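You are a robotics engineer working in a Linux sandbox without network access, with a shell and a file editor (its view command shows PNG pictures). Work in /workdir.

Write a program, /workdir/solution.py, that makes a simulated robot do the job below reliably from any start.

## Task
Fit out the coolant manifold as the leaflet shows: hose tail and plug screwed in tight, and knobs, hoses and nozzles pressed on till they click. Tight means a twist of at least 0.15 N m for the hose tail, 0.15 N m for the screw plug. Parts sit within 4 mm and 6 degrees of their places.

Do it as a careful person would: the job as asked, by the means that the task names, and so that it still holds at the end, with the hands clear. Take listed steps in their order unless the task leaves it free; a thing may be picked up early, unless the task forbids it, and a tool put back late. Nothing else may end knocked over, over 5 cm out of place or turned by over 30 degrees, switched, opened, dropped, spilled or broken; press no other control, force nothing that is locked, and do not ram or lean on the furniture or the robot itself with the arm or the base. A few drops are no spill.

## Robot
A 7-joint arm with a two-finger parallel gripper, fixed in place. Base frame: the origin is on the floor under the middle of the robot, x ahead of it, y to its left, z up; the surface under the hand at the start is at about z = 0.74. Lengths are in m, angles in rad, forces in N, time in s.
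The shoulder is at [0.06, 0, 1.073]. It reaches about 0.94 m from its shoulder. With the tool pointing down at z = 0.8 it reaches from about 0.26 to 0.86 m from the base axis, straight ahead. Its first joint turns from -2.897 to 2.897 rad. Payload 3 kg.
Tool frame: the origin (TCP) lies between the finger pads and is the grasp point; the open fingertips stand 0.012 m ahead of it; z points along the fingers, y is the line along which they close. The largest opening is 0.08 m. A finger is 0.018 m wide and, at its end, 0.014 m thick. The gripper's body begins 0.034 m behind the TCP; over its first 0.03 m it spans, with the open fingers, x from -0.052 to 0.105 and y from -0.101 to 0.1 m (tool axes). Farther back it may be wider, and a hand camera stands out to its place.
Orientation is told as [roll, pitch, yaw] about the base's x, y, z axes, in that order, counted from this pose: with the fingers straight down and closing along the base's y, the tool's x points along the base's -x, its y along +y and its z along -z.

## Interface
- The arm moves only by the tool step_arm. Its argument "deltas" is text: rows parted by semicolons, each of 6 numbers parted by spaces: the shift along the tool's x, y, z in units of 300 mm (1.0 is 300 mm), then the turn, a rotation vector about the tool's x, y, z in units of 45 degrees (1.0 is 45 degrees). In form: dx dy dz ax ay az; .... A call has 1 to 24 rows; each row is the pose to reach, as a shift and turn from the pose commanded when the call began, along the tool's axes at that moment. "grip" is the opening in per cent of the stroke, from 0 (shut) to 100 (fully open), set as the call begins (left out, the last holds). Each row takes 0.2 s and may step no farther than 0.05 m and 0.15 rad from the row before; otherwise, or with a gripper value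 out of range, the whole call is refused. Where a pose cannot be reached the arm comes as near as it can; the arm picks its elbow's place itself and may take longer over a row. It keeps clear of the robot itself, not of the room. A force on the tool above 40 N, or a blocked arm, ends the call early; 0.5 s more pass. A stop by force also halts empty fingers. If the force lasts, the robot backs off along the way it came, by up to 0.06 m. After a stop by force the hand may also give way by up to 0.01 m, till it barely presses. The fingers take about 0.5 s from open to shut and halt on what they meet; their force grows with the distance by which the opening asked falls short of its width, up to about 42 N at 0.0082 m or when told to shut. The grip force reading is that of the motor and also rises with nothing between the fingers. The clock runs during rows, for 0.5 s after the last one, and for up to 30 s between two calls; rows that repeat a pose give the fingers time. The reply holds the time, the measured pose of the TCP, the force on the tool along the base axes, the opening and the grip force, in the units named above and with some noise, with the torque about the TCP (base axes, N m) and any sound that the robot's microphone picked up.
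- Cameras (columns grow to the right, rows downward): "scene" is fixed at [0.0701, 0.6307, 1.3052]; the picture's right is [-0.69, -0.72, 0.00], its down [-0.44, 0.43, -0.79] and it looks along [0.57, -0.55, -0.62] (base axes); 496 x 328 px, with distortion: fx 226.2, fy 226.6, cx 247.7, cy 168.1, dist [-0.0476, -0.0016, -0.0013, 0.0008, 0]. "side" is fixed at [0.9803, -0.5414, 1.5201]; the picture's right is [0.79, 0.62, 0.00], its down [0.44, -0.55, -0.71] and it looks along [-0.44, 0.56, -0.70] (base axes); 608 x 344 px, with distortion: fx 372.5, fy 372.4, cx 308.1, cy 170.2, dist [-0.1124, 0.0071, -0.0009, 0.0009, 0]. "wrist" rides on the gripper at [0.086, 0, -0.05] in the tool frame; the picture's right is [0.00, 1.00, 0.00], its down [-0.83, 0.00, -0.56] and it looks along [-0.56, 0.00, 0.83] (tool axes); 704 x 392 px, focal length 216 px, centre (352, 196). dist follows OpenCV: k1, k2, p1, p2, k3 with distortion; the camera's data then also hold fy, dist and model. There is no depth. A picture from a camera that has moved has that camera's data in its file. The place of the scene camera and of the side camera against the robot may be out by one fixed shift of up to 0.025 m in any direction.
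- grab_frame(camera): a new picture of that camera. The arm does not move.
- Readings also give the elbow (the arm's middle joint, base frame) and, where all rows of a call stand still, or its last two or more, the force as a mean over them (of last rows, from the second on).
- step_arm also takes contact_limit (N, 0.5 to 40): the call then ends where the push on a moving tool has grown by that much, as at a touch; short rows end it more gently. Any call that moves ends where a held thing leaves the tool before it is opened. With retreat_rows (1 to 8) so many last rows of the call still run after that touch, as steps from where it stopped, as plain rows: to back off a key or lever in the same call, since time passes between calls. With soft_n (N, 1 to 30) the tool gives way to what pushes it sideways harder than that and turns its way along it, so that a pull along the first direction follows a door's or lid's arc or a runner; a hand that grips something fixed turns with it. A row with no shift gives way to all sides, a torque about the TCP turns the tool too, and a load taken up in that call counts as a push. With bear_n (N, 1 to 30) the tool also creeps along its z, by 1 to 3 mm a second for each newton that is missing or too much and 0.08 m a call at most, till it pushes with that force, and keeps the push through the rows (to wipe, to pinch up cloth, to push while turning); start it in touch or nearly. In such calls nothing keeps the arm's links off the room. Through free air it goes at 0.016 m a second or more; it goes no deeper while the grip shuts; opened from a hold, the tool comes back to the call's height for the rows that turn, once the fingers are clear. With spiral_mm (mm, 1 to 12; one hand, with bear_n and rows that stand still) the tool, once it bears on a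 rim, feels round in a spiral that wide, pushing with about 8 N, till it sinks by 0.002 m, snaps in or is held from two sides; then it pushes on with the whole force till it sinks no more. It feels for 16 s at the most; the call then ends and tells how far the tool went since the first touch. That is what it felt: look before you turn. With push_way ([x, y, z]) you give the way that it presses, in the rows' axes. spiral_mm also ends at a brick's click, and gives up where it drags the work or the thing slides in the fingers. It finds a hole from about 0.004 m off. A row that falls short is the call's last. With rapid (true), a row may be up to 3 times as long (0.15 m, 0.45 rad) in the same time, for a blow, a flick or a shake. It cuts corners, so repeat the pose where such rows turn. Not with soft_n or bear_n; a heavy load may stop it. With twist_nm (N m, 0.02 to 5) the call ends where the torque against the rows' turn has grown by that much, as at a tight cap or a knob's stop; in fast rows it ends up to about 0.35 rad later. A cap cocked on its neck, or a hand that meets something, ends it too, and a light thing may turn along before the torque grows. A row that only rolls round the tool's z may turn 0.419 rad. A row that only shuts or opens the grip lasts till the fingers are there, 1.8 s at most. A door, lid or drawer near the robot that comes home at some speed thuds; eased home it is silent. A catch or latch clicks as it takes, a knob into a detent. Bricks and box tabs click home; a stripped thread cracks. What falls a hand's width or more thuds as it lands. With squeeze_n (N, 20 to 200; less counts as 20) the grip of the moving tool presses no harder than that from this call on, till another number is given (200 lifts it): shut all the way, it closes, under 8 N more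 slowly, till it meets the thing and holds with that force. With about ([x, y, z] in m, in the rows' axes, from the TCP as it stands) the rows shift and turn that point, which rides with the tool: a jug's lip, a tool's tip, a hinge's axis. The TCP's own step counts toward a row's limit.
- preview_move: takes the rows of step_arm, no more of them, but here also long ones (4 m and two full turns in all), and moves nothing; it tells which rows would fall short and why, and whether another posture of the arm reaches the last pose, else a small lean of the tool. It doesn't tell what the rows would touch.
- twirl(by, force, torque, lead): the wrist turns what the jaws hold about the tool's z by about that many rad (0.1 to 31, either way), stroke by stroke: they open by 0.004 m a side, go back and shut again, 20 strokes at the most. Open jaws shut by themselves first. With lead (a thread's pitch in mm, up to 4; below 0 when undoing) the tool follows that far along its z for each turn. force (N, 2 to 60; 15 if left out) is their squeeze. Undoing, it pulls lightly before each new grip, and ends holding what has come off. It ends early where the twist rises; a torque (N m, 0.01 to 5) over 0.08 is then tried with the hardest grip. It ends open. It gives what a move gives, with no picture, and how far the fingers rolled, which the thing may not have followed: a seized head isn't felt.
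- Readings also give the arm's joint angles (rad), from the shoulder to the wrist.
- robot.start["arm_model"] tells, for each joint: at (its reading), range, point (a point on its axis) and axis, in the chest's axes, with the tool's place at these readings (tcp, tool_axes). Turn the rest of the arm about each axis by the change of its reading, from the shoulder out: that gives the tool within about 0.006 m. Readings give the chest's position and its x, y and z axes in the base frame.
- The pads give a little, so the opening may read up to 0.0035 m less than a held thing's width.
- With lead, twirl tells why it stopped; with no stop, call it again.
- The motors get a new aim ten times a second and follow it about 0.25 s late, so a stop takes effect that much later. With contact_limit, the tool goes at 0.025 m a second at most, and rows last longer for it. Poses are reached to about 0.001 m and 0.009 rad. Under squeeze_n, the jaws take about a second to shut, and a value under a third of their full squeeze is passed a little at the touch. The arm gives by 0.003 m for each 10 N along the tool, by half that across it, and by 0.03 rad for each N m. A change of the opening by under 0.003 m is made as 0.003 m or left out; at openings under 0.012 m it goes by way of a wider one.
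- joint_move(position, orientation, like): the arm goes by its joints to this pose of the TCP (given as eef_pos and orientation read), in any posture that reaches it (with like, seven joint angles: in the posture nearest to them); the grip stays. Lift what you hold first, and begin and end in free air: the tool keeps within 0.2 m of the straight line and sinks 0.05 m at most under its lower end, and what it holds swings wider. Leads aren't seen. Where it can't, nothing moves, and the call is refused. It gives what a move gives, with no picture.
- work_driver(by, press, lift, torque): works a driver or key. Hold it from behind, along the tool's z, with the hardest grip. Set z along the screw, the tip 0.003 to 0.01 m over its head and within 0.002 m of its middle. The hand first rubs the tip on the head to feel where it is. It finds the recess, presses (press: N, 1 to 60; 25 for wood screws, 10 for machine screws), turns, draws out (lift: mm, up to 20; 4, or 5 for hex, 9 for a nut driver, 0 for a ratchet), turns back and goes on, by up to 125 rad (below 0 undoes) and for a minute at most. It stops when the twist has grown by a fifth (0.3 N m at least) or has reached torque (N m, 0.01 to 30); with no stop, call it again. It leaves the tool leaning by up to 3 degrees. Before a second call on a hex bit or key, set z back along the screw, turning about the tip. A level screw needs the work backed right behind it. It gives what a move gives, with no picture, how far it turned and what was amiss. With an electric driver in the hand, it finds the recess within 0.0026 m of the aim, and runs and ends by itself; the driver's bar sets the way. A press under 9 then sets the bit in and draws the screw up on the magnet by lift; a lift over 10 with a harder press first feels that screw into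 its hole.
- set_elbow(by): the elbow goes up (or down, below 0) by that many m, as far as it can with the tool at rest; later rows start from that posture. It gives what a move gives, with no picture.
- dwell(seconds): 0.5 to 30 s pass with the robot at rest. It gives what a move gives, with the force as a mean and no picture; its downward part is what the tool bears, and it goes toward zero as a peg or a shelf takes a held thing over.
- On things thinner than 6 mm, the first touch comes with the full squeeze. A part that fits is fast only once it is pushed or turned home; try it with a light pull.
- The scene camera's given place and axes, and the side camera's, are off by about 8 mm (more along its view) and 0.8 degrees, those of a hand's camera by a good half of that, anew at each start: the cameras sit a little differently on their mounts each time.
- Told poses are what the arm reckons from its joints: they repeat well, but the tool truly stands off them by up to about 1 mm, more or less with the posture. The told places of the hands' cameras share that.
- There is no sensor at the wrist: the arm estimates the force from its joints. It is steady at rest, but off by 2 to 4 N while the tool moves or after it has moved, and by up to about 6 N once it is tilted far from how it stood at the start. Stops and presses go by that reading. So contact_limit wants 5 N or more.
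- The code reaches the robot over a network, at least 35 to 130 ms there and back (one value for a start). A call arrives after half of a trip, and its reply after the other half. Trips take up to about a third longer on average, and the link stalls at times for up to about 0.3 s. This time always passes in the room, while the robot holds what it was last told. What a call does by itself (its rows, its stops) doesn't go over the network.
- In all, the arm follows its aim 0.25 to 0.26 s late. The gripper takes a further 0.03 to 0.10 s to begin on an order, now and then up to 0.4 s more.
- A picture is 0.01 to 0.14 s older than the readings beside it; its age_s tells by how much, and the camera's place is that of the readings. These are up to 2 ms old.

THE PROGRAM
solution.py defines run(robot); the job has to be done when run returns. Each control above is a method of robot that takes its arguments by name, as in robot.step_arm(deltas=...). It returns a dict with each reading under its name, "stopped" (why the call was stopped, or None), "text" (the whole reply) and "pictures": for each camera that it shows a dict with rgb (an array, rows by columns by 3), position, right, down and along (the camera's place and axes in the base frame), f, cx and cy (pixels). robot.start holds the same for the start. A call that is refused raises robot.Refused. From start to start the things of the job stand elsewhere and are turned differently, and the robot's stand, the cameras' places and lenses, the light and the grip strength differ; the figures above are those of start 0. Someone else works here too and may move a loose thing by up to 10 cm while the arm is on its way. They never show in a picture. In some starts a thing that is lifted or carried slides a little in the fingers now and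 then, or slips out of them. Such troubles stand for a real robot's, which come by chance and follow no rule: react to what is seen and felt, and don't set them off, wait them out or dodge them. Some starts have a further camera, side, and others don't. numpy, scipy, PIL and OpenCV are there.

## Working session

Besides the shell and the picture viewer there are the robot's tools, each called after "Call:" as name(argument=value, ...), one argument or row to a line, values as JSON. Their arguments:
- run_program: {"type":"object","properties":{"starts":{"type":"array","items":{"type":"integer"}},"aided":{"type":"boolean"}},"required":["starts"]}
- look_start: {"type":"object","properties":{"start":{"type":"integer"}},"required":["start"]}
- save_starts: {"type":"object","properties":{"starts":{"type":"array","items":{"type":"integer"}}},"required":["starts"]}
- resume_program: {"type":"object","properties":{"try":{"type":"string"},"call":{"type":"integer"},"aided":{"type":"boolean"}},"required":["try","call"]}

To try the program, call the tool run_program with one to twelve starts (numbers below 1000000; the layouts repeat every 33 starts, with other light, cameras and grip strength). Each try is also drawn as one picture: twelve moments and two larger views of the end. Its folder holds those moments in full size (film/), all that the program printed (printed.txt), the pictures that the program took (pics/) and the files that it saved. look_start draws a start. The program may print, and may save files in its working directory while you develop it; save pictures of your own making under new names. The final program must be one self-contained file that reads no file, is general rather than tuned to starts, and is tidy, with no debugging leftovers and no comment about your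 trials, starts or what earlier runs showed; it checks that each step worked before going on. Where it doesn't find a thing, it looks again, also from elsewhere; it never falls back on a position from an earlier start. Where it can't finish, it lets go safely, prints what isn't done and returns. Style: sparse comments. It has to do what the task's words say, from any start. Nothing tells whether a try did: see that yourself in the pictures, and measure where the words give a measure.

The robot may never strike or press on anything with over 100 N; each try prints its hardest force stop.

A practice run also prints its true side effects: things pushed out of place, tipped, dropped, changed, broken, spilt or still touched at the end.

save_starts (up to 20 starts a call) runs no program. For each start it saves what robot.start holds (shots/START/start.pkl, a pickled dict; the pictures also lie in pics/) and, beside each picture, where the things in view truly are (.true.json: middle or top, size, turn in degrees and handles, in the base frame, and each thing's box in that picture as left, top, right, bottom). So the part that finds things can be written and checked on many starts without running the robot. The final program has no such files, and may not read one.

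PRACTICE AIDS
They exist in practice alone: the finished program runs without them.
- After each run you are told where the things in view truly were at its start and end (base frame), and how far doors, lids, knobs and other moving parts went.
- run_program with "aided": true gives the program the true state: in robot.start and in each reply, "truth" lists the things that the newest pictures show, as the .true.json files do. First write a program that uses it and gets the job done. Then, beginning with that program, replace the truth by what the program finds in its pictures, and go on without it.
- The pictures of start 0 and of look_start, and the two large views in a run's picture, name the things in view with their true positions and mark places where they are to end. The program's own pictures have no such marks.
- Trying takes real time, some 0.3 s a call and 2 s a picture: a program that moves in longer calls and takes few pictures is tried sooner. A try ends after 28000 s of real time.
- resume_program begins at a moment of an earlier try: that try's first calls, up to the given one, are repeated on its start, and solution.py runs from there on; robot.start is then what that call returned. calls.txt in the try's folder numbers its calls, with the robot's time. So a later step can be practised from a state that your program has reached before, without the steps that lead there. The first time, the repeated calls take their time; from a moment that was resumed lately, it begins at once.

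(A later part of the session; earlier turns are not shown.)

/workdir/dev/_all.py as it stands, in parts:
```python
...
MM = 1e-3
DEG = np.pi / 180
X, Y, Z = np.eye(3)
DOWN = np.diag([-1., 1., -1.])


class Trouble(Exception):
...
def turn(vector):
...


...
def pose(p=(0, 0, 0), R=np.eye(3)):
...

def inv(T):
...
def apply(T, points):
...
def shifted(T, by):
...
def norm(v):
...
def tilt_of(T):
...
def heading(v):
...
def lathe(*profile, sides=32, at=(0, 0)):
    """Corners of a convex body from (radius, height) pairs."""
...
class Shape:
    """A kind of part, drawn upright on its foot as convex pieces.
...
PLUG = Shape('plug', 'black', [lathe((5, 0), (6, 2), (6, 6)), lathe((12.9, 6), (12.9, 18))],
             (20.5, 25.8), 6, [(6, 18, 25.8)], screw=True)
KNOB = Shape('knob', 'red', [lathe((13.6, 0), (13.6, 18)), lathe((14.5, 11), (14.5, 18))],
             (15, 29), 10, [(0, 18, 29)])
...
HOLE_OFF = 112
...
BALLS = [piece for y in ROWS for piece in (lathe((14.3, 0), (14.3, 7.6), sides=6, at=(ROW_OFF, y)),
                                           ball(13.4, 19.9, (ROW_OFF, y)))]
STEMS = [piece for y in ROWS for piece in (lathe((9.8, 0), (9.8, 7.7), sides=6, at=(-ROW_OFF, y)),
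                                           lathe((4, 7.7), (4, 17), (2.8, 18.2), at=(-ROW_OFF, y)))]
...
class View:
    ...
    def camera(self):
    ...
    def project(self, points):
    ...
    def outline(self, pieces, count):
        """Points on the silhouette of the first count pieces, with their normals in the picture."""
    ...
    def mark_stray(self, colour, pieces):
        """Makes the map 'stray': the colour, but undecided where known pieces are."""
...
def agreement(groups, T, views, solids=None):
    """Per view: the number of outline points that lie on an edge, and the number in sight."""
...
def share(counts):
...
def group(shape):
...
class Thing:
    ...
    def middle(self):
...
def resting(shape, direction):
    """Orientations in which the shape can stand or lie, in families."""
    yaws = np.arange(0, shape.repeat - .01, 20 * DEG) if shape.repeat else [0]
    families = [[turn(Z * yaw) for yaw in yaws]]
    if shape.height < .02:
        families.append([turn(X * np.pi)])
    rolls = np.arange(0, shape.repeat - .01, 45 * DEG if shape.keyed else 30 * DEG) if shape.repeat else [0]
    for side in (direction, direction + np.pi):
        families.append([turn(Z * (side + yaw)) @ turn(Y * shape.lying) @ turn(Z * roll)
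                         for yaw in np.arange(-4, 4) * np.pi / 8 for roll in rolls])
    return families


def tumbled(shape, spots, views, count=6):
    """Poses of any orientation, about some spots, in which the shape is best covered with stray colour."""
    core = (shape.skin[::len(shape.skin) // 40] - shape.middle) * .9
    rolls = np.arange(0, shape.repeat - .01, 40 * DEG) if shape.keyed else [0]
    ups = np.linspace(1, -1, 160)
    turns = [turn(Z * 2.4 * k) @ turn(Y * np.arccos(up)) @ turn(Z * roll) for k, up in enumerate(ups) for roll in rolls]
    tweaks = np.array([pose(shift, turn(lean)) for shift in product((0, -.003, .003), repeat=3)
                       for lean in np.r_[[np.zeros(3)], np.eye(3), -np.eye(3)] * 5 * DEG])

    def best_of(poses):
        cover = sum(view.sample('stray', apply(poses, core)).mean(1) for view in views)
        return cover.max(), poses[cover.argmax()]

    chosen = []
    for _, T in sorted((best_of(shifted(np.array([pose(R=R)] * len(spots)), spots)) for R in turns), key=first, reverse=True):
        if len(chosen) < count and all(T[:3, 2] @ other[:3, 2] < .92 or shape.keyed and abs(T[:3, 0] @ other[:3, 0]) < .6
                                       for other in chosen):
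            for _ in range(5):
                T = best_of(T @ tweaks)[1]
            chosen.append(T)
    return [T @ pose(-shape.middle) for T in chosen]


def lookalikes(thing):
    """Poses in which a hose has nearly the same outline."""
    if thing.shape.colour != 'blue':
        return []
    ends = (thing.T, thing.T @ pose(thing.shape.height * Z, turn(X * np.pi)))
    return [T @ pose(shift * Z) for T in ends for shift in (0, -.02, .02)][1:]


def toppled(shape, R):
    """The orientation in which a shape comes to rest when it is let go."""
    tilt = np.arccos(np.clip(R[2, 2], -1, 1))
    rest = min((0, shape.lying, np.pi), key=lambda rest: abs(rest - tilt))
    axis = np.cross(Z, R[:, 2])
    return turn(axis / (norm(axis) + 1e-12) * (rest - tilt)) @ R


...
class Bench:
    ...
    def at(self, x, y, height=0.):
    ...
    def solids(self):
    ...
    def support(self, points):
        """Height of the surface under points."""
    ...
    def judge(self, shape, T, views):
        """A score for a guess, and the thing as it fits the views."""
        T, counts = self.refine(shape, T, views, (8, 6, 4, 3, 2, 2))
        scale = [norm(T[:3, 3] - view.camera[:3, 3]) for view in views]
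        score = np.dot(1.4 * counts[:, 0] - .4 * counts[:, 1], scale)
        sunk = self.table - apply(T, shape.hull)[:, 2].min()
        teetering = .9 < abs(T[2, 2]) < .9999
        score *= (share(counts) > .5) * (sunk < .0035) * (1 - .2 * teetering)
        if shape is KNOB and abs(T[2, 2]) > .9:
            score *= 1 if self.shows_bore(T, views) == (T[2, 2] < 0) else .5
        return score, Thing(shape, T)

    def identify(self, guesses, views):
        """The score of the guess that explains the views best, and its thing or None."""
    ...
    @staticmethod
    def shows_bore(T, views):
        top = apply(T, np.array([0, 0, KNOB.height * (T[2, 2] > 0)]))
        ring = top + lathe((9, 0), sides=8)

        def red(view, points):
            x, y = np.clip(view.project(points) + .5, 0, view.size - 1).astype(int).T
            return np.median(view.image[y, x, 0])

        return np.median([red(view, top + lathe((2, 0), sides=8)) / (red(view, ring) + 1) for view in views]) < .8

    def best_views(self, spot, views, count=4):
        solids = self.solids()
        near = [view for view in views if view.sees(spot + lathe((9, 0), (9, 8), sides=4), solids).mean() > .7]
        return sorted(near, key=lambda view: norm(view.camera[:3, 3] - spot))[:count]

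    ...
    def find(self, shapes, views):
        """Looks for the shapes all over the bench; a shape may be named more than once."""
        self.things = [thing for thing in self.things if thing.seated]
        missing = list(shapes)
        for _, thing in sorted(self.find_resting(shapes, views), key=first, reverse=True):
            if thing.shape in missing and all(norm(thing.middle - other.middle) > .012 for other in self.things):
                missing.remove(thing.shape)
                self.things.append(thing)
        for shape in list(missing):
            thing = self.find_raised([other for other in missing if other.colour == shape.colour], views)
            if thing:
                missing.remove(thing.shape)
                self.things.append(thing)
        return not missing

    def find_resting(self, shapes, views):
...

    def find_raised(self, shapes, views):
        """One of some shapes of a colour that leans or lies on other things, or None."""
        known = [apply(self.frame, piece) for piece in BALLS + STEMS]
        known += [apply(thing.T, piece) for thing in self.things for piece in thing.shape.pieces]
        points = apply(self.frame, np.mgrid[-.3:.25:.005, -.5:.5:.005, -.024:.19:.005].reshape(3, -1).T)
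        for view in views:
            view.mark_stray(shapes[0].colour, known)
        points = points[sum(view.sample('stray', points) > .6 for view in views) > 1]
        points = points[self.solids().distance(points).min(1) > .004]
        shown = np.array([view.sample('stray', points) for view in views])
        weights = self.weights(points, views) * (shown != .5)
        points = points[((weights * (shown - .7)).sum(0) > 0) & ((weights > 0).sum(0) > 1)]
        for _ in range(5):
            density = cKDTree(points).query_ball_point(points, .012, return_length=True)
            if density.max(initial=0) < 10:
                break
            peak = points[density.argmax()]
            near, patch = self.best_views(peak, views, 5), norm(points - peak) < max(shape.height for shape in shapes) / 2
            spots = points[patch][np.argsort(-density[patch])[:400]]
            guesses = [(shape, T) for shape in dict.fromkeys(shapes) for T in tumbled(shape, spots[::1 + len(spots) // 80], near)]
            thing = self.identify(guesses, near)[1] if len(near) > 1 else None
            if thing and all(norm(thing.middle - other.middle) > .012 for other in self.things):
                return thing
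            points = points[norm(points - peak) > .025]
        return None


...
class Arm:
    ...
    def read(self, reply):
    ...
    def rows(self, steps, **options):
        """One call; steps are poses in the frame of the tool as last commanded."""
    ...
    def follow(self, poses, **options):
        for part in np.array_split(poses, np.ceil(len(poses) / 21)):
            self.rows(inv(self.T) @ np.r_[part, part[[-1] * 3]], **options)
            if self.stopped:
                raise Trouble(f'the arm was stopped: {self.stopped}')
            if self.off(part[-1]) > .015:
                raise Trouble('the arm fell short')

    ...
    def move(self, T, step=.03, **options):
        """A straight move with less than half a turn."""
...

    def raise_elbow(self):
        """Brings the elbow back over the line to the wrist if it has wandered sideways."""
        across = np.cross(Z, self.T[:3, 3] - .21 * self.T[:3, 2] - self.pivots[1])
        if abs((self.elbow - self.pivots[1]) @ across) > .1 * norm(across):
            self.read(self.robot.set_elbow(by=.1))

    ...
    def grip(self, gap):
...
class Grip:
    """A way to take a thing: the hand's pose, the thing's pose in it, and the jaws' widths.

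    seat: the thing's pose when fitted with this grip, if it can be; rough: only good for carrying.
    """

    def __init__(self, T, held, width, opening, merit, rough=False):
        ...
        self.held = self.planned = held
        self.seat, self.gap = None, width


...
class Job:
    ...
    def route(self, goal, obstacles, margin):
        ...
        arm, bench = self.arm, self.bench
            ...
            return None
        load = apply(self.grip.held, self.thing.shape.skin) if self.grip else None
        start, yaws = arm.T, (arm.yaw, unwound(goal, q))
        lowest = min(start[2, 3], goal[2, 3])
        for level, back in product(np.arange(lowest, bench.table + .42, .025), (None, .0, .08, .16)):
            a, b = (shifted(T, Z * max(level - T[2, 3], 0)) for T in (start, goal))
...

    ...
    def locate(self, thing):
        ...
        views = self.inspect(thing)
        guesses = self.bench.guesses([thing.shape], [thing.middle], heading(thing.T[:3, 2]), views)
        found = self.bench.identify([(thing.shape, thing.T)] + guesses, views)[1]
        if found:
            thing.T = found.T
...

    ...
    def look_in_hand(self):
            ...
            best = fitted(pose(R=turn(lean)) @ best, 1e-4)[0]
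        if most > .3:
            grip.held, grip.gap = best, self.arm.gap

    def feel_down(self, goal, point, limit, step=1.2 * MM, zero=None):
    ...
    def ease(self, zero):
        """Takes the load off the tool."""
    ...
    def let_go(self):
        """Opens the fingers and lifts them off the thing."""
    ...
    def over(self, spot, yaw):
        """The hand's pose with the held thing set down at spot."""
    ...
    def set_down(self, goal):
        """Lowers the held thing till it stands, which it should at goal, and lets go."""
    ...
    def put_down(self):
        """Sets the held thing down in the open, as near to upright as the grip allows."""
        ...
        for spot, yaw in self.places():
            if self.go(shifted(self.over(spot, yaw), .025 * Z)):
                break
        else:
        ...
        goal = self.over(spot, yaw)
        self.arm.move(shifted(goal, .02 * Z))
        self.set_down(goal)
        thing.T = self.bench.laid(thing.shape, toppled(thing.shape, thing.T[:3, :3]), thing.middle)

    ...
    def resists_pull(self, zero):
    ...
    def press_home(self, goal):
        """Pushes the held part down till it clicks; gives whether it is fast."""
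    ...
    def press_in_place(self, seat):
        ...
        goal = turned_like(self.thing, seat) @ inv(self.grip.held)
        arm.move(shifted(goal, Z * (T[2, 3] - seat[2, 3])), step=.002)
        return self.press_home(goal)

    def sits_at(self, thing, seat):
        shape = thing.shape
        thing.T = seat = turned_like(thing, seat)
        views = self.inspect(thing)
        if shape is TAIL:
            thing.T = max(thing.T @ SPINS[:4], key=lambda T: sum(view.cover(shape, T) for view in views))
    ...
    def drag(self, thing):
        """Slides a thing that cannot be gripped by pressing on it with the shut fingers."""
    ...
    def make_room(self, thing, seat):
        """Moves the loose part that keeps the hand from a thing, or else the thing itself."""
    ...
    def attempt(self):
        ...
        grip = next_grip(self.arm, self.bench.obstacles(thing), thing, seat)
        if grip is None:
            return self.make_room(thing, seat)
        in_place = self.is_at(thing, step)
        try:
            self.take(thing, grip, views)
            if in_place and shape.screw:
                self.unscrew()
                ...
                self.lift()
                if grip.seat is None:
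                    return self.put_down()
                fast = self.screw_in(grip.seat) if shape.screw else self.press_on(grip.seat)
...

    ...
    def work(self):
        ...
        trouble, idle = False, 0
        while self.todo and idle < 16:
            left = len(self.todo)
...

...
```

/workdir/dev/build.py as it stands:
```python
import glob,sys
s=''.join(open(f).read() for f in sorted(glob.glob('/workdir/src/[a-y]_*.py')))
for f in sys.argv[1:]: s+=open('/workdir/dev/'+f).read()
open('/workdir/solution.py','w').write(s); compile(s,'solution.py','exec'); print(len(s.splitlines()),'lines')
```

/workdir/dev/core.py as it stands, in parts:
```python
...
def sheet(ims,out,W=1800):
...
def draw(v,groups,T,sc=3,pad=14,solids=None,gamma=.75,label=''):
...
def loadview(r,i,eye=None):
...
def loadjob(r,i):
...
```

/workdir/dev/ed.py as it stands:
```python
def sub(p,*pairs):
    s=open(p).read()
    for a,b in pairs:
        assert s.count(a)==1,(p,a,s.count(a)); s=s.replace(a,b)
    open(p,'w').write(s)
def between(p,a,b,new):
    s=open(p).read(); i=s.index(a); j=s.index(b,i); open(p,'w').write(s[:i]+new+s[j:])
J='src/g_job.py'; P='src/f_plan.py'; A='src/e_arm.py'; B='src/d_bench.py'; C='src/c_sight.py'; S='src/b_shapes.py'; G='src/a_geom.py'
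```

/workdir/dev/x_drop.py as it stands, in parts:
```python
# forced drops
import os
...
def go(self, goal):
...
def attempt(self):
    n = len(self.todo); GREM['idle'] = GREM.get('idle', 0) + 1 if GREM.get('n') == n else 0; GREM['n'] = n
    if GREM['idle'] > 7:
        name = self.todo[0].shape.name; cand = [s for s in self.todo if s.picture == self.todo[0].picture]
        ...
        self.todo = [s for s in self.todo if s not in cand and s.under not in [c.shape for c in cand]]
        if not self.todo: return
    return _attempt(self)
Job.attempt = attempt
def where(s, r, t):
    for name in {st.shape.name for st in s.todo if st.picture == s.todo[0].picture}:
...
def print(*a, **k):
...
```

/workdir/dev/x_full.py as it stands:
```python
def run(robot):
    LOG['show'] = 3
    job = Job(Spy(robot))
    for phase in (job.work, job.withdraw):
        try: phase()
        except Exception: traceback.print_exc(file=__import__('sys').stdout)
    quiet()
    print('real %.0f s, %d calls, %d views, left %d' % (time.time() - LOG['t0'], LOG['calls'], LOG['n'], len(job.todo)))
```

```bash
cd /workdir; python3 - <<'E'
exec(open('dev/ed.py').read())
sub(B,('''    for side in (direction, direction + np.pi):
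        families.append([turn(Z * (side + yaw)) @ turn(Y * shape.lying) @ turn(Z * roll)
''','''    for side, tilt in product((direction, direction + np.pi), [shape.lying] + [PLUG_TIPPED] * (shape is PLUG)):
        families.append([turn(Z * (side + yaw)) @ turn(Y * tilt) @ turn(Z * roll)
'''),
('''        sunk = self.table - apply(T, shape.hull)[:, 2].min()
        teetering = .9 < abs(T[2, 2]) < .9999
        score *= (share(counts) > .5) * (sunk < .0035) * (1 - .2 * teetering)
''','''        lowest = apply(T, shape.hull)[:, 2].min()
        teetering = .9 < abs(T[2, 2]) < .9999
        score *= (share(counts) > .5) * (lowest > self.table - .0035) * (1 - .2 * teetering)
        # Plug and knob have much the same outline either way up.
        if shape is PLUG and abs(T[2, 2]) > .9:
            in_hole = T[2, 2] > 0 and norm(T[:2, 3] - self.at(0, -HOLE_OFF * MM)[:2]) < .004
            score *= 1 if in_hole or abs(lowest - self.support(T[None, :3, 3])[0]) < .003 else .5
'''),
('''        self.things = [thing for thing in self.things if thing.seated]
        missing = list(shapes)
''','''        before, missing = self.things, list(shapes)
        self.things = [thing for thing in before if thing.seated]
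'''),
('''        return not missing
''','''        for thing, old in product(self.things, before):
            if thing.shape is old.shape and norm(thing.middle - old.middle) < .015:
                thing.tries, thing.failed = old.tries, old.failed
        return not missing
'''),
('''        known = [apply(self.frame, piece) for piece in BALLS + STEMS]
        known += [apply(thing.T, piece) for thing in self.things for piece in thing.shape.pieces]
        points = apply(self.frame, np.mgrid[-.3:.25:.005, -.5:.5:.005, -.024:.19:.005].reshape(3, -1).T)
        for view in views:
            view.mark_stray(shapes[0].colour, known)
''','''        self.mark_stray(shapes[0].colour, views)
        points = apply(self.frame, np.mgrid[-.35:.25:.005, -.5:.5:.005, -.024:.19:.005].reshape(3, -1).T)
'''),
('''    def find_raised(self''','''    def mark_stray(self, colour, views, without=None):
        known = [apply(self.frame, piece) for piece in BALLS + STEMS]
        known += [apply(thing.T, piece) for thing in self.things if thing is not without for piece in thing.shape.pieces]
        for view in views:
            view.mark_stray(colour, known)

    def find_again(self, thing, views):
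        """The thing as near views show it about its last place, or None."""
        shape = thing.shape
        guesses = [(shape, thing.T)] + self.guesses([shape], [thing.middle], heading(thing.T[:3, 2]), views)
        if tilt_of(thing.T) > .05:
            self.mark_stray(shape.colour, views, thing)
            guesses += [(shape, T) for T in tumbled(shape, thing.middle + 4 * MM * AROUND, views, 4)]
        return self.identify(guesses, views)[1]

    def find_raised(self'''),
('''    tweaks = np.array([pose(shift, turn(lean)) for shift in product((0, -.003, .003), repeat=3)
''','''    tweaks = np.array([pose(shift, turn(lean)) for shift in 3 * MM * AROUND
'''))
sub(G,('''DOWN = np.diag([-1., 1., -1.])
''','''DOWN = np.diag([-1., 1., -1.])
AROUND = np.array(list(product((0, -1, 1), repeat=3)))
'''))
sub(S,('''KNOB = Shape(''','''PLUG_TIPPED = 38 * DEG
KNOB = Shape('''))
sub(P,('''    seat: the thing's pose when fitted with this grip, if it can be; rough: only good for carrying.
''','''    seat: the thing's pose when fitted with this grip, if it can be; rough: only good for carrying;
    doubt: how much lower the thing may hang than is thought.
'''),("self.seat, self.gap = None, width","self.seat, self.gap, self.doubt = None, width, 0"))
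sub(A,('''    def raise_elbow(self):''','''    def lower_to(self, height):
        """Sinks slowly to that height; gives whether something was touched on the way."""
        depths = np.linspace(0, self.T[2, 3] - height, 22)[1:, None]
        self.rows(np.array([pose(shift) for shift in -depths * self.T[2, :3]]), contact_limit=8)
        return bool(self.stopped)

    def raise_elbow(self):'''))
sub(J,('''        guesses = self.bench.guesses([thing.shape], [thing.middle], heading(thing.T[:3, 2]), views)
        found = self.bench.identify([(thing.shape, thing.T)] + guesses, views)[1]
''','''        found = self.bench.find_again(thing, views)
'''),
('''        load = apply(self.grip.held, self.thing.shape.skin) if self.grip else None
''','''        load = apply(self.grip.held, self.thing.shape.skin) if self.grip else None
        if self.grip and self.grip.doubt:
            load = np.r_[load, load - self.grip.doubt * arm.T[2, :3]]
'''),
('''        if most > .3:
            grip.held, grip.gap = best, self.arm.gap
''','''        grip.doubt = shape.height * (most <= .3)
        if not grip.doubt:
            grip.held, grip.gap = best, self.arm.gap
'''),
('''            if self.go(shifted(self.over(spot, yaw), .025 * Z)):
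''','''            if self.go(shifted(self.over(spot, yaw), (.025 + self.grip.doubt) * Z)):
'''),
('''        self.arm.move(shifted(goal, .02 * Z))
        self.set_down(goal)
''','''        height = max(self.arm.T[2, 3], goal[2, 3] + .02)
        self.arm.move(shifted(goal, (height - goal[2, 3]) * Z))
        if height > goal[2, 3] + .03 and self.arm.lower_to(goal[2, 3] + .02):
            self.let_go()
        else:
            self.set_down(goal)
'''),
('''        arm.move(shifted(goal, Z * (T[2, 3] - seat[2, 3])), step=.002)
        return self.press_home(goal)
''','''        arm.move(shifted(goal, Z * (T[2, 3] - seat[2, 3])), step=.002)
        zero = arm.force
        if T[2, 3] > seat[2, 3] + .003 or not self.resists_pull(zero):
            return self.press_home(goal)
        self.ease(zero)
        self.let_go()
        return True
'''),
('''                if grip.seat is None:
                    return self.put_down()''','''                if grip.seat is None or in_place:
                    return self.put_down()'''),
('idle < 16','idle < 24'),
('''        if grip is None:
            return self.make_room(thing, seat)
''','''        if grip is None:
            return self.make_room(thing, seat)
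        if len(thing.failed) > 9 and tilt_of(thing.T) > .1:
            thing.failed = []
            return self.drag(thing)
'''))
sub('dev/x_drop.py',("GREM['idle'] > 7","GREM['idle'] > 16"),("        if not self.todo: return\n","        if not self.todo: return\n        for t in self.bench.things:\n            if t.shape not in [s.shape for s in self.todo]: t.seated = True\n"))
E
cat > dev/loc.py <<'E'
# redo every logged locate offline: loc.py RUNGLOB [name]
import sys,re; sys.path.insert(0,'/workdir/dev')
from core import *
TN={'knob':'tap knob','plug':'screw plug'}
n=bad=0
for d in sorted(glob.glob('/workdir/runs/'+sys.argv[1])):
    run=d.split('/')[-1]
    for l in open(d+'/log.txt'):
        m=re.match(r'\[(\d+)\] locate (.*?) at \[(.*?)\].* v \[(.*)\]',l)
        if not m or (len(sys.argv)>2 and m[2] not in sys.argv[2:]): continue
        vs=[int(x) for x in m[4].split(',')]; j,v=loadjob(run,vs[-1]); b=j.bench; views=[loadview(run,i,j.eye) for i in vs]
        c=np.array(m[3].split(),float); th=min((t for t in b.things if t.shape.name==m[2] and not t.seated),key=lambda t:norm(t.middle-c))
        L=[t for w in views for t in (w.d['truth'] or []) if t['name']==TN.get(m[2],m[2])]
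        if not L: continue
        t=min(L,key=lambda t:norm(c-t['centre']))
        if norm(c-t['centre'])>.05: continue
        t0=time.time(); f=b.find_again(th,views); n+=1
        if f is None or norm(f.middle-t['centre'])>.0035 or abs(tilt_of(f.T)/DEG-t['tilt'])>5:
            bad+=1; print(run,m[1],m[2],vs,f and (((f.middle-t['centre'])/MM).round(1),round(tilt_of(f.T)/DEG)),t['tilt'],'%.1fs'%(time.time()-t0),flush=True)
print(n,'locates',bad,'bad')
E
export OMP_NUM_THREADS=1; (timeout 570 python3 dev/loc.py '020_start14' > /tmp/l1.txt 2>&1 &); timeout 570 python3 dev/loc.py '020_start33'; sleep 30; cat /tmp/l1.txt
```

```text
020_start33 386 plug [86, 87] (array([ 4.9,  1.8, -2.1]), 91) 90 0.2s
020_start33 756 knob [148, 149] (array([-0.3,  0.4, -3.5]), 81) 132 0.1s
49 locates 2 bad
020_start14 764 plug [162, 163] (array([-0.8,  0.4, -6.4]), 0) 180 0.1s
51 locates 1 bad
```

```bash
cd /workdir; cat > /tmp/t5.py <<'E'
import sys; sys.path.insert(0,'/workdir/dev')
from core import *
ims=[]
for run,name,vs in (('020_start33','plug',[86,87]),('020_start33','knob',[148,149])):
    j,v=loadjob(run,vs[-1]); b=j.bench; views=[loadview(run,i,j.eye) for i in vs]
    th=min((t for t in b.things if t.shape.name==name and not t.seated),key=lambda t:norm(t.middle[:2]-v.tool[:2,3]))
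    f=b.find_again(th,views); print(tilt_of(th.T)/DEG,agreement(group(f.shape),f.T,views,b.solids()))
    ims+=[draw(w,group(f.shape),f.T,solids=b.solids(),label='%d'%w.n,sc=4,gamma=.55) for w in views]
sheet(ims,'pics/fr.png',1400)
E
python3 /tmp/t5.py; awk -F'[][]' '$2>=695 && $2<=800' runs/020_start33/log.txt | grep -E 'locate|pick|!!|inhand|released' | cut -c1-170
```

```text
1.2074182697257333e-06 [[59 75]
 [41 74]]
1.2074182697257333e-06 [[65 90]
 [67 84]]
[699] locate knob at [ 0.6301 -0.3655  0.7707] tilt 0.0 head 0 | err [-0.9 -0.5 -2.3] tilt 0 yaw -90.0 v [141, 142]
[699] pick [ 0.6301 -0.3655  0.7767] yaw -120 pitch 0 roll 0 w 29.0 open 42.0 foot [ 0.  0. 15.] axis [0. 0.] merit 30 
[716]   inhand v144 [125 150] foot [-1.6 -0.1 14.6] axis [-0.  0.] gap 28.2  err [-0.7 -2.2 -1.8] tilt 0 yaw -90.0
[721]   inhand v145 [127 150] foot [-1.  -0.2 14.4] axis [-0.  0.] gap 28.2  err [ 1.  -0.5 -2. ] tilt 1 yaw 60.0
[756] locate knob at [ 0.6467 -0.0676  0.7855] tilt 80.7 head -32 | err [-0.3  0.4 -3.5] tilt 132 yaw 59.0 v [148, 149]
[756] pick [ 0.6525 -0.0726  0.7957] yaw 153 pitch -45 roll -8 w 29.0 open 42.0 foot [-3. -0. 20.] axis [35. -0.] merit 148 
[760] !! the knob has shifted
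[768] locate knob at [ 0.6463 -0.0678  0.7857] tilt 79.1 head -31 | err [-0.7  0.2 -3.3] tilt 132 yaw 59.0 v [151, 152]
[768] pick [ 0.6505 -0.0715  0.7943] yaw -26 pitch 43 roll 8 w 29.0 open 42.0 foot [ 3.   0.  17.5] axis [-35.   0.] merit 149 
[784]   inhand v154 [ 33 137] foot [10.9  0.1 12.6] axis [-66.6  -0.1] gap 28.2  err [-3.6  0.9  0.7] tilt 132 yaw 59.0
[787]   inhand v155 [ 26 122] foot [11.   0.2 12.5] axis [-67.1  -0.1] gap 28.2  err [1.2 3.8 0.6] tilt 154 yaw -5.0
```

View /workdir/pics/fr.png

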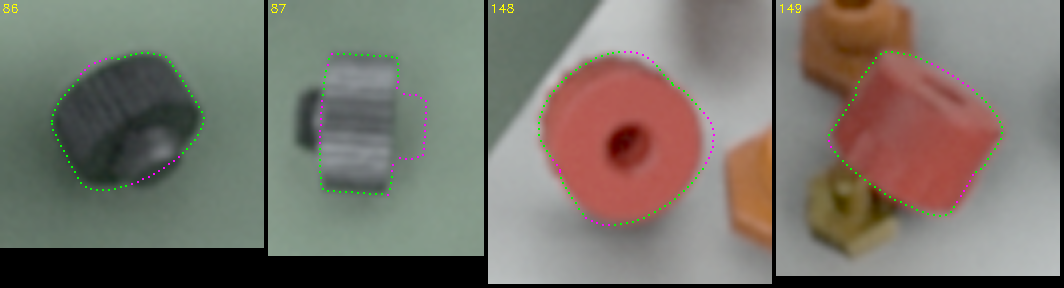

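```bash
cd /workdir; python3 - <<'E'
exec(open('dev/ed.py').read())
between(B,'def lookalikes(thing):','def toppled(','''def lookalikes(thing):
    """Other poses in which a thing has nearly the same outline."""
    shape = thing.shape
    flipped = thing.T @ pose(Z * (shape.height + shape.entry * (shape is PLUG)), turn(X * np.pi))
    if shape.colour == 'blue':
        return [T @ pose(shift * Z) for T in (thing.T, flipped) for shift in (0, -.02, .02)][1:]
    return [flipped] if shape in (PLUG, KNOB) else []


''')
sub(B,('''        if shape is KNOB and abs(T[2, 2]) > .9:
            score *= 1 if self.shows_bore(T, views) == (T[2, 2] < 0) else .5
''','''        if shape is KNOB and not self.bore_fits(T, views):
            score *= .5
'''),('''        if tilt_of(thing.T) > .05:
            self.mark_stray(shape.colour, views, thing)
            guesses += [(shape, T) for T in tumbled(shape, thing.middle + 4 * MM * AROUND, views, 4)]
        return self.identify(guesses, views)[1]
''','''        found = self.identify(guesses, views)[1]
        if found and tilt_of(found.T) < .05:
            return found
        self.mark_stray(shape.colour, views, thing)
        guesses += [(shape, T) for T in tumbled(shape, (found or thing).middle + 4 * MM * AROUND, views)]
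        return self.identify(guesses, views)[1]
'''))
between(B,'    def shows_bore(T, views):','    def best_views(','''    def bore_fits(T, views):
        """Whether a knob's dark bore shows at its foot and not at its top, as far as they are in sight."""
        def red(view, radius, end):
            x, y = np.clip(view.project(apply(T, lathe((radius, 0), sides=8) + end * Z)) + .5, 0, view.size - 1).astype(int).T
            return np.median(view.image[y, x, 0])

        votes = 0
        for view in views:
            sight = apply(inv(T), view.camera[:3, 3])[0]
            end = KNOB.height * (sight[2] > 0)
            weight = max(abs(sight[2]) / norm(sight) - .3, 0)
            votes += weight if (red(view, 2, end) < .8 * red(view, 9, end)) == (end == 0) else -weight
        return votes >= 0

''')
E
export OMP_NUM_THREADS=1; (timeout 570 python3 dev/loc.py '0[12]*' knob plug > /tmp/l1.txt 2>&1 &); timeout 570 python3 dev/loc.py '01[79]*' 'long hose' 'medium hose' 'short hose' 'hose tail' 'flat nozzle' 'bent nozzle' 'round nozzle'; cat /tmp/l1.txt
```

```text
161 locates 0 bad
Traceback (most recent call last):
  File "/workdir/dev/loc.py", line 8, in <module>
    for l in open(d+'/log.txt'):
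             ~~~~^^^^^^^^^^^^^^
FileNotFoundError: [Errno 2] No such file or directory: '/workdir/runs/010_start1/log.txt'
```

```bash
cd /workdir; export OMP_NUM_THREADS=1; sed -i "s|sorted(glob.glob('/workdir/runs/'+sys.argv\[1\])):|sorted(x[:-8] for x in glob.glob('/workdir/runs/'+sys.argv[1]+'/log.txt')):|" dev/loc.py; (timeout 570 python3 dev/loc.py '02*' knob plug > /tmp/l1.txt 2>&1 &); timeout 570 python3 dev/loc.py '01[3-9]*' knob plug 2>&1 | tail; cat /tmp/l1.txt
```

```text
93 locates 0 bad
020_start14 645 plug [147, 148] (array([-1.1, -0.5,  1.1]), 74) 38 0.6s
020_start14 764 plug [162, 163] (array([-0.8,  0.4, -6.4]), 0) 180 0.2s
31 locates 2 bad
```

```bash
cd /workdir; python3 dev/build.py hook.py x_full.py; cat > dev/chk.py <<'E'
# summary of trouble in runs: chk.py RUNGLOB
import sys,glob,re
for d in sorted(glob.glob('/workdir/runs/'+sys.argv[1]+'/log.txt')):
    print('==',d.split('/')[-2])
    for l in open(d):
        if re.search(r'!!|DROP|DRAG|REARR|raised|missing \[.+\]|passed its limit|sits False|pull',l) and 'forced drop' not in l and 'was stopped' not in l or 'left the tool' in l and '~' in l or 'as was asked' in l and '~' in l:
            print(re.sub(r'the commanded.*|\(the readings.*','',l.rstrip())[:int(sys.argv[2]) if len(sys.argv)>2 else 130])
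E
```

```text
2034 lines
```

Call:
run_program(
  starts=[74,109,316,14],
  aided=true,
)

```text
start 74: the program ran to its end; ended at 2182 s after 1173 calls; force stops 1, the hardest at 40 N; side effects: none; picture: runs/021_start74/film.png
truly, at the start (base frame, m): hose tail middle [0.733, 0.365, 0.751], turned 143.0 degrees; screw plug middle [0.656, 0.273, 0.749], turned 155.0 degrees; tap knob middle [0.769, 0.262, 0.773], turned -58.0 degrees; tap knob middle [0.815, 0.233, 0.773], turned -31.0 degrees; tap knob middle [0.792, 0.181, 0.773], turned -52.0 degrees; short hose middle [0.439, 0.63, 0.8], turned -45.0 degrees; medium hose middle [0.347, 0.722, 0.82], turned -45.0 degrees; long hose middle [0.393, 0.676, 0.84], turned -45.0 degrees; round nozzle middle [0.393, 0.605, 0.787], turned -43.0 degrees; flat nozzle middle [0.34, 0.623, 0.789], turned -45.0 degrees; bent nozzle middle [0.299, 0.664, 0.786], turned -45.0 degrees
truly, at the end (base frame, m): hose tail middle [0.492, 0.509, 0.789], turned -165.0 degrees; screw plug middle [0.651, 0.351, 0.775], turned 173.0 degrees; tap knob middle [0.518, 0.454, 0.789], turned -13.0 degrees; tap knob middle [0.595, 0.376, 0.789], turned -175.0 degrees; tap knob middle [0.557, 0.415, 0.789], turned 23.0 degrees; short hose middle [0.547, 0.483, 0.816], turned -135.0 degrees; medium hose middle [0.586, 0.444, 0.836], turned -103.0 degrees; long hose middle [0.624, 0.405, 0.856], turned 0.0 degrees; round nozzle middle [0.547, 0.483, 0.863], turned -76.0 degrees; flat nozzle middle [0.586, 0.444, 0.905], turned -46.0 degrees; bent nozzle middle [0.63, 0.4, 0.942], turned -42.0 degrees
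[300] the knob does not click
[458] the arm was stopped: stopped in row 14: the held thing left the tool; the commanded pose is now the measured one
[563] the knob does not click
[897] the round nozzle is not home
[904] the round nozzle is not where it was
[1173] real 1702 s, 1173 calls, 173 views, left 0

start 109: the program ran to its end; ended at 1849 s after 944 calls; force stops 0; side effects: none; picture: runs/021_start109/film.png
truly, at the start (base frame, m): hose tail middle [0.583, -0.162, 0.751], turned -144.0 degrees; screw plug middle [0.687, -0.282, 0.749], turned 63.0 degrees; tap knob middle [0.655, -0.341, 0.773], turned -91.0 degrees; tap knob middle [0.645, -0.409, 0.773], turned -89.0 degrees; tap knob middle [0.647, -0.459, 0.773], turned -86.0 degrees; short hose middle [0.705, 0.135, 0.8], turned -90.0 degrees; medium hose middle [0.705, 0.265, 0.82], turned -90.0 degrees; long hose middle [0.705, 0.2, 0.84], turned -90.0 degrees; round nozzle middle [0.646, 0.148, 0.787], turned -96.0 degrees; flat nozzle middle [0.631, 0.2, 0.789], turned -90.0 degrees; bent nozzle middle [0.631, 0.258, 0.786], turned -90.0 degrees
truly, at the end (base frame, m): hose tail middle [0.658, 0.012, 0.789], turned 164.0 degrees; screw plug middle [0.658, -0.212, 0.775], turned 126.0 degrees; tap knob middle [0.637, -0.045, 0.789], turned -46.0 degrees; tap knob middle [0.637, -0.1, 0.789], turned -44.0 degrees; tap knob middle [0.637, -0.155, 0.789], turned -41.0 degrees; short hose middle [0.678, -0.045, 0.816], turned -180.0 degrees; medium hose middle [0.678, -0.1, 0.836], turned -147.0 degrees; long hose middle [0.678, -0.155, 0.856], turned -90.0 degrees; round nozzle middle [0.678, -0.045, 0.863], turned -50.0 degrees; flat nozzle middle [0.678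, -0.1, 0.905], turned 90.0 degrees; bent nozzle middle [0.679, -0.162, 0.942], turned -85.0 degrees
[719] the arm was stopped: stopped in row 7: the held thing left the tool; the commanded pose is now the measured one
[944] real 1418 s, 944 calls, 140 views, left 0

start 316: the program ran to its end; ended at 1379 s after 686 calls; force stops 0; side effects: none; picture: runs/021_start316/film.png
truly, at the start (base frame, m): hose tail middle [0.61, -0.215, 0.751], turned 19.0 degrees; screw plug middle [0.762, -0.374, 0.749], turned 69.0 degrees; tap knob middle [0.705, -0.316, 0.773], turned -102.0 degrees; tap knob middle [0.691, -0.38, 0.773], turned -90.0 degrees; tap knob middle [0.643, -0.402, 0.773], turned -86.0 degrees; short hose middle [0.705, 0.185, 0.8], turned -90.0 degrees; medium hose middle [0.705, 0.315, 0.82], turned -90.0 degrees; long hose middle [0.705, 0.25, 0.84], turned -90.0 degrees; round nozzle middle [0.649, 0.197, 0.787], turned -91.0 degrees; flat nozzle middle [0.631, 0.25, 0.789], turned -90.0 degrees; bent nozzle middle [0.631, 0.308, 0.786], turned -90.0 degrees
truly, at the end (base frame, m): hose tail middle [0.658, 0.062, 0.789], turned -104.0 degrees; screw plug middle [0.658, -0.162, 0.775], turned 145.0 degrees; tap knob middle [0.637, 0.005, 0.789], turned -86.0 degrees; tap knob middle [0.637, -0.105, 0.789], turned -59.0 degrees; tap knob middle [0.637, -0.05, 0.789], turned -57.0 degrees; short hose middle [0.678, 0.005, 0.816], turned 180.0 degrees; medium hose middle [0.678, -0.05, 0.836], turned -148.0 degrees; long hose middle [0.678, -0.105, 0.856], turned -90.0 degrees; round nozzle middle [0.678, 0.005, 0.863], turned -45.0 degrees; flat nozzle middle [0.678, -0.05, 0.905], turned -89.0 degrees; bent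 nozzle middle [0.678, -0.112, 0.942], turned -90.0 degrees
[49] the hose tail has shifted
[686] real 1060 s, 686 calls, 108 views, left 0

start 14: the program ran to its end; ended at 2458 s after 1101 calls; force stops 0; side effects: none; picture: runs/021_start14/film.png
truly, at the start (base frame, m): hose tail middle [0.872, 0.297, 0.751], turned 31.0 degrees; screw plug middle [0.924, 0.129, 0.749], turned 169.0 degrees; tap knob middle [0.745, 0.249, 0.773], turned -60.0 degrees; tap knob middle [0.764, 0.197, 0.773], turned -45.0 degrees; tap knob middle [0.834, 0.228, 0.773], turned -31.0 degrees; short hose middle [0.439, 0.63, 0.8], turned -45.0 degrees; medium hose middle [0.347, 0.722, 0.82], turned -45.0 degrees; long hose middle [0.393, 0.676, 0.84], turned -45.0 degrees; round nozzle middle [0.386, 0.577, 0.787], turned -45.0 degrees; flat nozzle middle [0.34, 0.623, 0.789], turned -45.0 degrees; bent nozzle middle [0.299, 0.664, 0.786], turned -45.0 degrees
truly, at the end (base frame, m): hose tail middle [0.492, 0.509, 0.789], turned -167.0 degrees; screw plug middle [0.651, 0.351, 0.775], turned 71.0 degrees; tap knob middle [0.518, 0.454, 0.789], turned -59.0 degrees; tap knob middle [0.595, 0.376, 0.789], turned 0.0 degrees; tap knob middle [0.557, 0.415, 0.789], turned -16.0 degrees; short hose middle [0.547, 0.483, 0.816], turned -135.0 degrees; medium hose middle [0.586, 0.444, 0.836], turned -103.0 degrees; long hose middle [0.624, 0.405, 0.856], turned 0.0 degrees; round nozzle middle [0.547, 0.483, 0.863], turned 90.0 degrees; flat nozzle middle [0.586, 0.444, 0.905], turned -45.0 degrees; bent nozzle middle [0.63, 0.4, 0.942], turned -45.0 degrees; leaflet middle [0.738, 0.56, 0.873], turned -52.0 degrees
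[1101] real 1951 s, 1101 calls, 186 views, left 0
```

```bash
cd /workdir; g(){ grep -vE 'leaflet|calib' $1 | awk -F'[][]' -v a=$2 -v b=$3 '$2>=a && $2<=b' | cut -c1-190; }; grep calib runs/021_start74/log.txt | tail -1; g runs/021_start74/log.txt 205 345; echo; g runs/021_start74/log.txt 485 565;  echo; g runs/021_start74/log.txt 850 935; echo; g runs/021_start109/log.txt 880 944
```

```text
[43] calib 0.95 [0.5717 0.4299 0.7708] 44.96 eye [ 4.2  1.1 -3.3] [ 0.2  -0.03 -0.28] cpu 1.5
[205]   feel 3.5 n=6 -0.3,-0.0,5.5:-1,0,3 -0.2,-0.1,5.5:-1,0,3 -0.2,-0.1,5.5:-2,-0,5
[208]    ~ step_arm t 483.3 None stopped in row 4: it sank and bears again, or is held from two sides; the commanded pose is now the measured one
[208]   spiral [0.6509 0.3501 0.7907] [0.0, 0.0, 0.0]
[209]   twirl [0.6509 0.3508 0.7881] yaw 86 pitch 1 roll -1 rolled 10.001 strokes 5 T [-0.32 -0.07 -0.05]
[211]   twirl [0.6506 0.3506 0.7846] yaw 53 pitch -1 roll 0 rolled 10.001 strokes 5 T [-0.17  0.03 -0.06]
[213]    ~ twirl t 592.4 None the twist at the wrist rose to the torque asked for
[213]   twirl [0.6508 0.3505 0.7862] yaw -21 pitch 1 roll 0 rolled 4.939 strokes 4 T [-0.24 -0.24 -0.11]
[215]    ~ twirl t 604.9 None the twist at the wrist rose to the torque asked for
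[215]   twirl [0.6505 0.3509 0.785 ] yaw -21 pitch -0 roll 0 rolled 0.0 strokes 2 T [-0.13 -0.05  0.03]
[221] sits True 1.00 off [ 0.3 -0.1  0.2] plug at [0.651  0.3507 0.774 ] tilt 0.4 head 15 | err [ 0.  -0.3 -1. ] tilt 0 yaw 173.0
[221]  plug fitted
[225] locate knob at [0.8154 0.2326 0.7723] tilt 0.0 head -0 | err [ 0.4 -0.4 -0.7] tilt 0 yaw -31.0 v [44, 45]
[225] pick [0.8154 0.2326 0.7783] yaw -0 pitch 0 roll 0 w 29.0 open 42.0 foot [-0.  0. 15.] axis [-0.  0.] merit 34 
[241]   inhand v47 [131 157] foot [-0.9 -0.2 15.1] axis [-0. -0.] gap 28.1  err [ 0.9 -0.1 -1. ] tilt 0 yaw -31.0
[245]   inhand v48 [122 156] foot [-0.6 -0.2 14.9] axis [-0.  0.] gap 28.1  err [ 0.3  0.4 -0.4] tilt 0 yaw 13.0
[258]   feel 9 n=7 0.2,0.2,8.5:-1,-1,6 0.1,0.2,8.5:-3,-1,9 0.2,0.1,8.5:-2,-1,11
[262]    ~ step_arm t 680.3 None stopped in row 4: it sank and bears again, or is held from two sides; the commanded pose is now the measured one
[262]   spiral [0.5174 0.4539 0.7956] [-0.0004, -0.0006, -0.0068]
[262]   feel 35 n=0 
[270]   pull False
[272]   inhand v49 [130 157] foot [-1.  -0.2 15.1] axis [-0. -0.] gap 28.1  err [ 0.9  0.4 -1.1] tilt 0 yaw 13.0
[274]   inhand v50 [122 155] foot [-0.4 -0.1 14.8] axis [-0.  0.] gap 28.1  err [-0.  -0.5 -1.1] tilt 0 yaw 13.0
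[288]   feel 9 n=8 -0.2,0.1,8.4:-1,-3,6 -0.2,0.1,8.4:-1,-3,8 -0.2,0.1,8.4:-3,-3,12
[291]    ~ step_arm t 720.6 None stopped in row 4: it sank and bears again, or is held from two sides; the commanded pose is now the measured one
[291]   spiral [0.5176 0.4539 0.7955] [-0.0006, -0.0003, -0.0067]
[291]   feel 35 n=0 
[298]   pull False
[300]   inhand v51 [130 155] foot [-0.3 -0.1 14.8] axis [-0.  0.] gap 28.1  err [ 0.4  0.2 -0.2] tilt 0 yaw 14.0
[300] !! the knob does not click
[300] RECOVER [0.5181 0.455  0.8306] yaw 45 pitch -1 roll 0 gap 28.1 stale False
[304]   inhand v52 [123 155] foot [-1.4 -0.2 15.2] axis [-0. -0.] gap 28.1  err [ 0.9  1.  -1.4] tilt 0 yaw 14.0
[304] put_down pitch 0.0 125 | ledge 0.0 105
[306]   inhand v53 [122 155] foot [-1.3 -0.2 15.3] axis [-0. -0.] gap 28.1  err [ 0.8  0.8 -1.2] tilt 1 yaw 43.0
[317]   feel 4.5 n=10 -0.0,0.2,0.2:2,0,0 -0.1,0.2,-2.2:-1,1,0 -0.1,0.1,-4.8:1,1,0
[320]   feel 4.5 n=3 0.1,0.1,3.5:1,0,1 0.3,0.1,2.9:-0,-1,1 0.3,0.2,2.9:-1,-2,5
[323]   released knob at [0.3598 0.3596 0.7478] tilt 0.0 head 75 | err [  0.8   1.6 -26.2] tilt 1 yaw 43.0 cpu 0
[328] locate knob at [0.7696 0.2622 0.7723] tilt 0.0 head 0 | err [ 0.6  0.2 -0.7] tilt 0 yaw -58.0 v [54, 55]
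[328] pick [0.7696 0.2622 0.7783] yaw 0 pitch -0 roll -0 w 29.0 open 42.0 foot [-0.  0. 15.] axis [-0.  0.] merit 34 
[345]   inhand v57 [131 157] foot [-0.8 -0.1 15.1] axis [-0.  0.] gap 28.1  err [ 1.   0.2 -0.9] tilt 0 yaw -58.0

[485] locate knob at [0.5396 0.3722 0.7483] tilt 0.0 head 0 | err [ 0.6  0.2 -0.7] tilt 0 yaw 127.0 v [81, 82]
[485] pick [0.5396 0.3722 0.7543] yaw -135 pitch 12 roll 0 w 29.0 open 42.0 foot [-3.1  0.  14.7] axis [12. -0.] merit 24 
[503]   inhand v84 [143 158] foot [-3.8 -0.1 14.8] axis [12.  0.] gap 28.1  err [-0.3  0.4 -0.5] tilt 0 yaw 127.0
[508]   inhand v85 [138 158] foot [-3.7 -0.1 14.7] axis [12. -0.] gap 28.1  err [ 0.4  0.3 -1. ] tilt 1 yaw -9.0
[521]   feel 9 n=7 -0.6,0.2,8.1:-3,-0,6 -0.5,0.1,8.0:-4,-1,9 -0.6,0.1,8.0:-3,-2,12
[525]    ~ step_arm t 1105.9 None stopped in row 4: it sank and bears again, or is held from two sides; the commanded pose is now the measured one
[525]   spiral [0.5955 0.3759 0.7955] [0.0003, -0.0005, -0.0069]
[525]   feel 35 n=0 
[533]   pull False
[535]   inhand v86 [131 158] foot [-3.8 -0.1 14.7] axis [12. -0.] gap 28.1  err [ 0.2 -0.  -1.3] tilt 0 yaw -9.0
[537]   inhand v87 [133 158] foot [-3.7 -0.1 14.7] axis [12. -0.] gap 28.1  err [-0.4  0.5 -0.7] tilt 0 yaw -9.0
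[550]   feel 9 n=7 0.3,0.0,8.4:-1,-0,6 0.3,0.0,8.4:-2,-1,8 -0.1,0.1,8.0:-2,-1,11
[553]    ~ step_arm t 1148.5 None stopped in row 4: it sank and bears again, or is held from two sides; the commanded pose is now the measured one
[553]   spiral [0.5958 0.3758 0.7954] [-0.0001, 0.0, 0.0001]
[553]   feel 35 n=0 
[561]   pull False
[563]   inhand v88 [136 158] foot [-3.8 -0.1 14.7] axis [12. -0.] gap 28.1  err [ 0.1 -0.  -0.5] tilt 0 yaw -9.0
[563] !! the knob does not click
[563] RECOVER [0.596  0.3743 0.8317] yaw 90 pitch 12 roll -0 gap 28.1 stale False

[850] locate round nozzle at [0.3936 0.6051 0.7851] tilt 0.0 head 0 | err [ 0.6  0.1 -1.9] tilt 0 yaw -43.0 v [121, 122]
[850] pick [0.3936 0.6051 0.7776] yaw 30 pitch -0 roll -0 w 23.4 open 36.4 foot [-0.  0. 15.] axis [-0.  0.] merit 21 
[862]   inhand v124 [163 191] foot [ 0.4 -0.  13.4] axis [-0. -0.] gap 22.6  err [-0.1 -0.9 -0.5] tilt 0 yaw -43.0
[865]   inhand v125 [174 192] foot [ 0.5 -0.1 13.3] axis [-0. -0.] gap 22.6  err [ 0.2 -0.9  0.3] tilt 0 yaw 32.0
[881]   feel 9 n=10 0.2,-0.7,7.9:-1,-1,9 0.2,-0.5,6.8:-1,-2,9 0.2,-0.5,6.7:-2,-3,11
[888]    ~ step_arm t 1674.3 snap stopped in row 3: the force on the tool passed its limit at 40 N (the readings are from after the stop); the commanded pose is now the measured one
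[888]   feel 35 n=7 0.4,-0.6,7.0:-2,-4,23 0.4,-0.5,6.9:0,-1,24 0.1,-0.5,3.0:-4,-8,36
[889]    ~ step_arm t 1675.7 pop None
[891]    ~ step_arm t 1678.8 thud None
[897] sits False 0.05 off [-1.3  1.6 -1.1] round nozzle at [0.5444 0.4832 0.8606] tilt 1.2 head 75 | err [-65.6 -63.8 110.6] tilt 103 yaw -19.0
[897] !! the round nozzle is not home
[897] RECOVER [0.5467 0.4827 0.9597] yaw 45 pitch -0 roll -0 gap 80.0 stale False
[904] !! the round nozzle is not where it was
[904] RECOVER [0.5445 0.4838 0.9586] yaw 165 pitch 0 roll -0 gap 80.0 stale True
[926] found 3 of 3 cpu 2.0 views 9 138 missing []
[934] locate round nozzle at [0.6104 0.5468 0.7491] tilt 104.9 head -114 | err [ 0.4 -0.2 -0.9] tilt 103 yaw -19.0 v [139, 140]
[934] pick [0.6146 0.559  0.7613] yaw -115 pitch 15 roll 8 w 23.4 open 36.4 foot [ 7.  -0.   8.5] axis [-90.   0.] merit 89 

[883] locate bent nozzle at [0.6308 0.2583 0.7854] tilt 0.0 head -1 | err [-0.2  0.3 -0.6] tilt 0 yaw -90.0 v [130, 131]
[883] pick [0.6309 0.2655 0.779 ] yaw 59 pitch 0 roll -0 w 23.6 open 36.6 foot [-0. -0. 15.] axis [-0. -0.] merit 34 
[899]   inhand v133 [134 195] foot [ 0.7 -0.1 13.5] axis [ 0. -0.] gap 23.0  err [-0.2 -0.5  0.1] tilt 0 yaw -90.0
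[902]   inhand v134 [132 198] foot [ 1.5 -0.1 13.3] axis [ 0. -0.] gap 23.0  err [-1. -1.  1.] tilt 1 yaw -86.0
[917]   feel 9 n=9 0.0,0.0,8.8:-1,0,8 -0.1,0.0,8.2:-2,0,9 0.0,-0.1,6.6:-2,0,11
[927]    ~ step_arm t 1813.9 snap None
[927]   feel 35 n=10 0.0,-0.2,6.8:-3,-1,30 -0.3,-0.2,4.5:-0,1,26 -0.4,-0.6,2.8:-2,1,28
[937] sits True 0.99 off [ 0.2 -0.2  0.1] bent nozzle at [ 0.6793 -0.1621  0.9414] tilt 0.3 head 5 | err [ 0.3 -0.1 -0.6] tilt 1 yaw -85.0
[937]  bent nozzle fitted
[943] review []
[944] !! real 1418 s, 944 calls, 140 views, left 0
```

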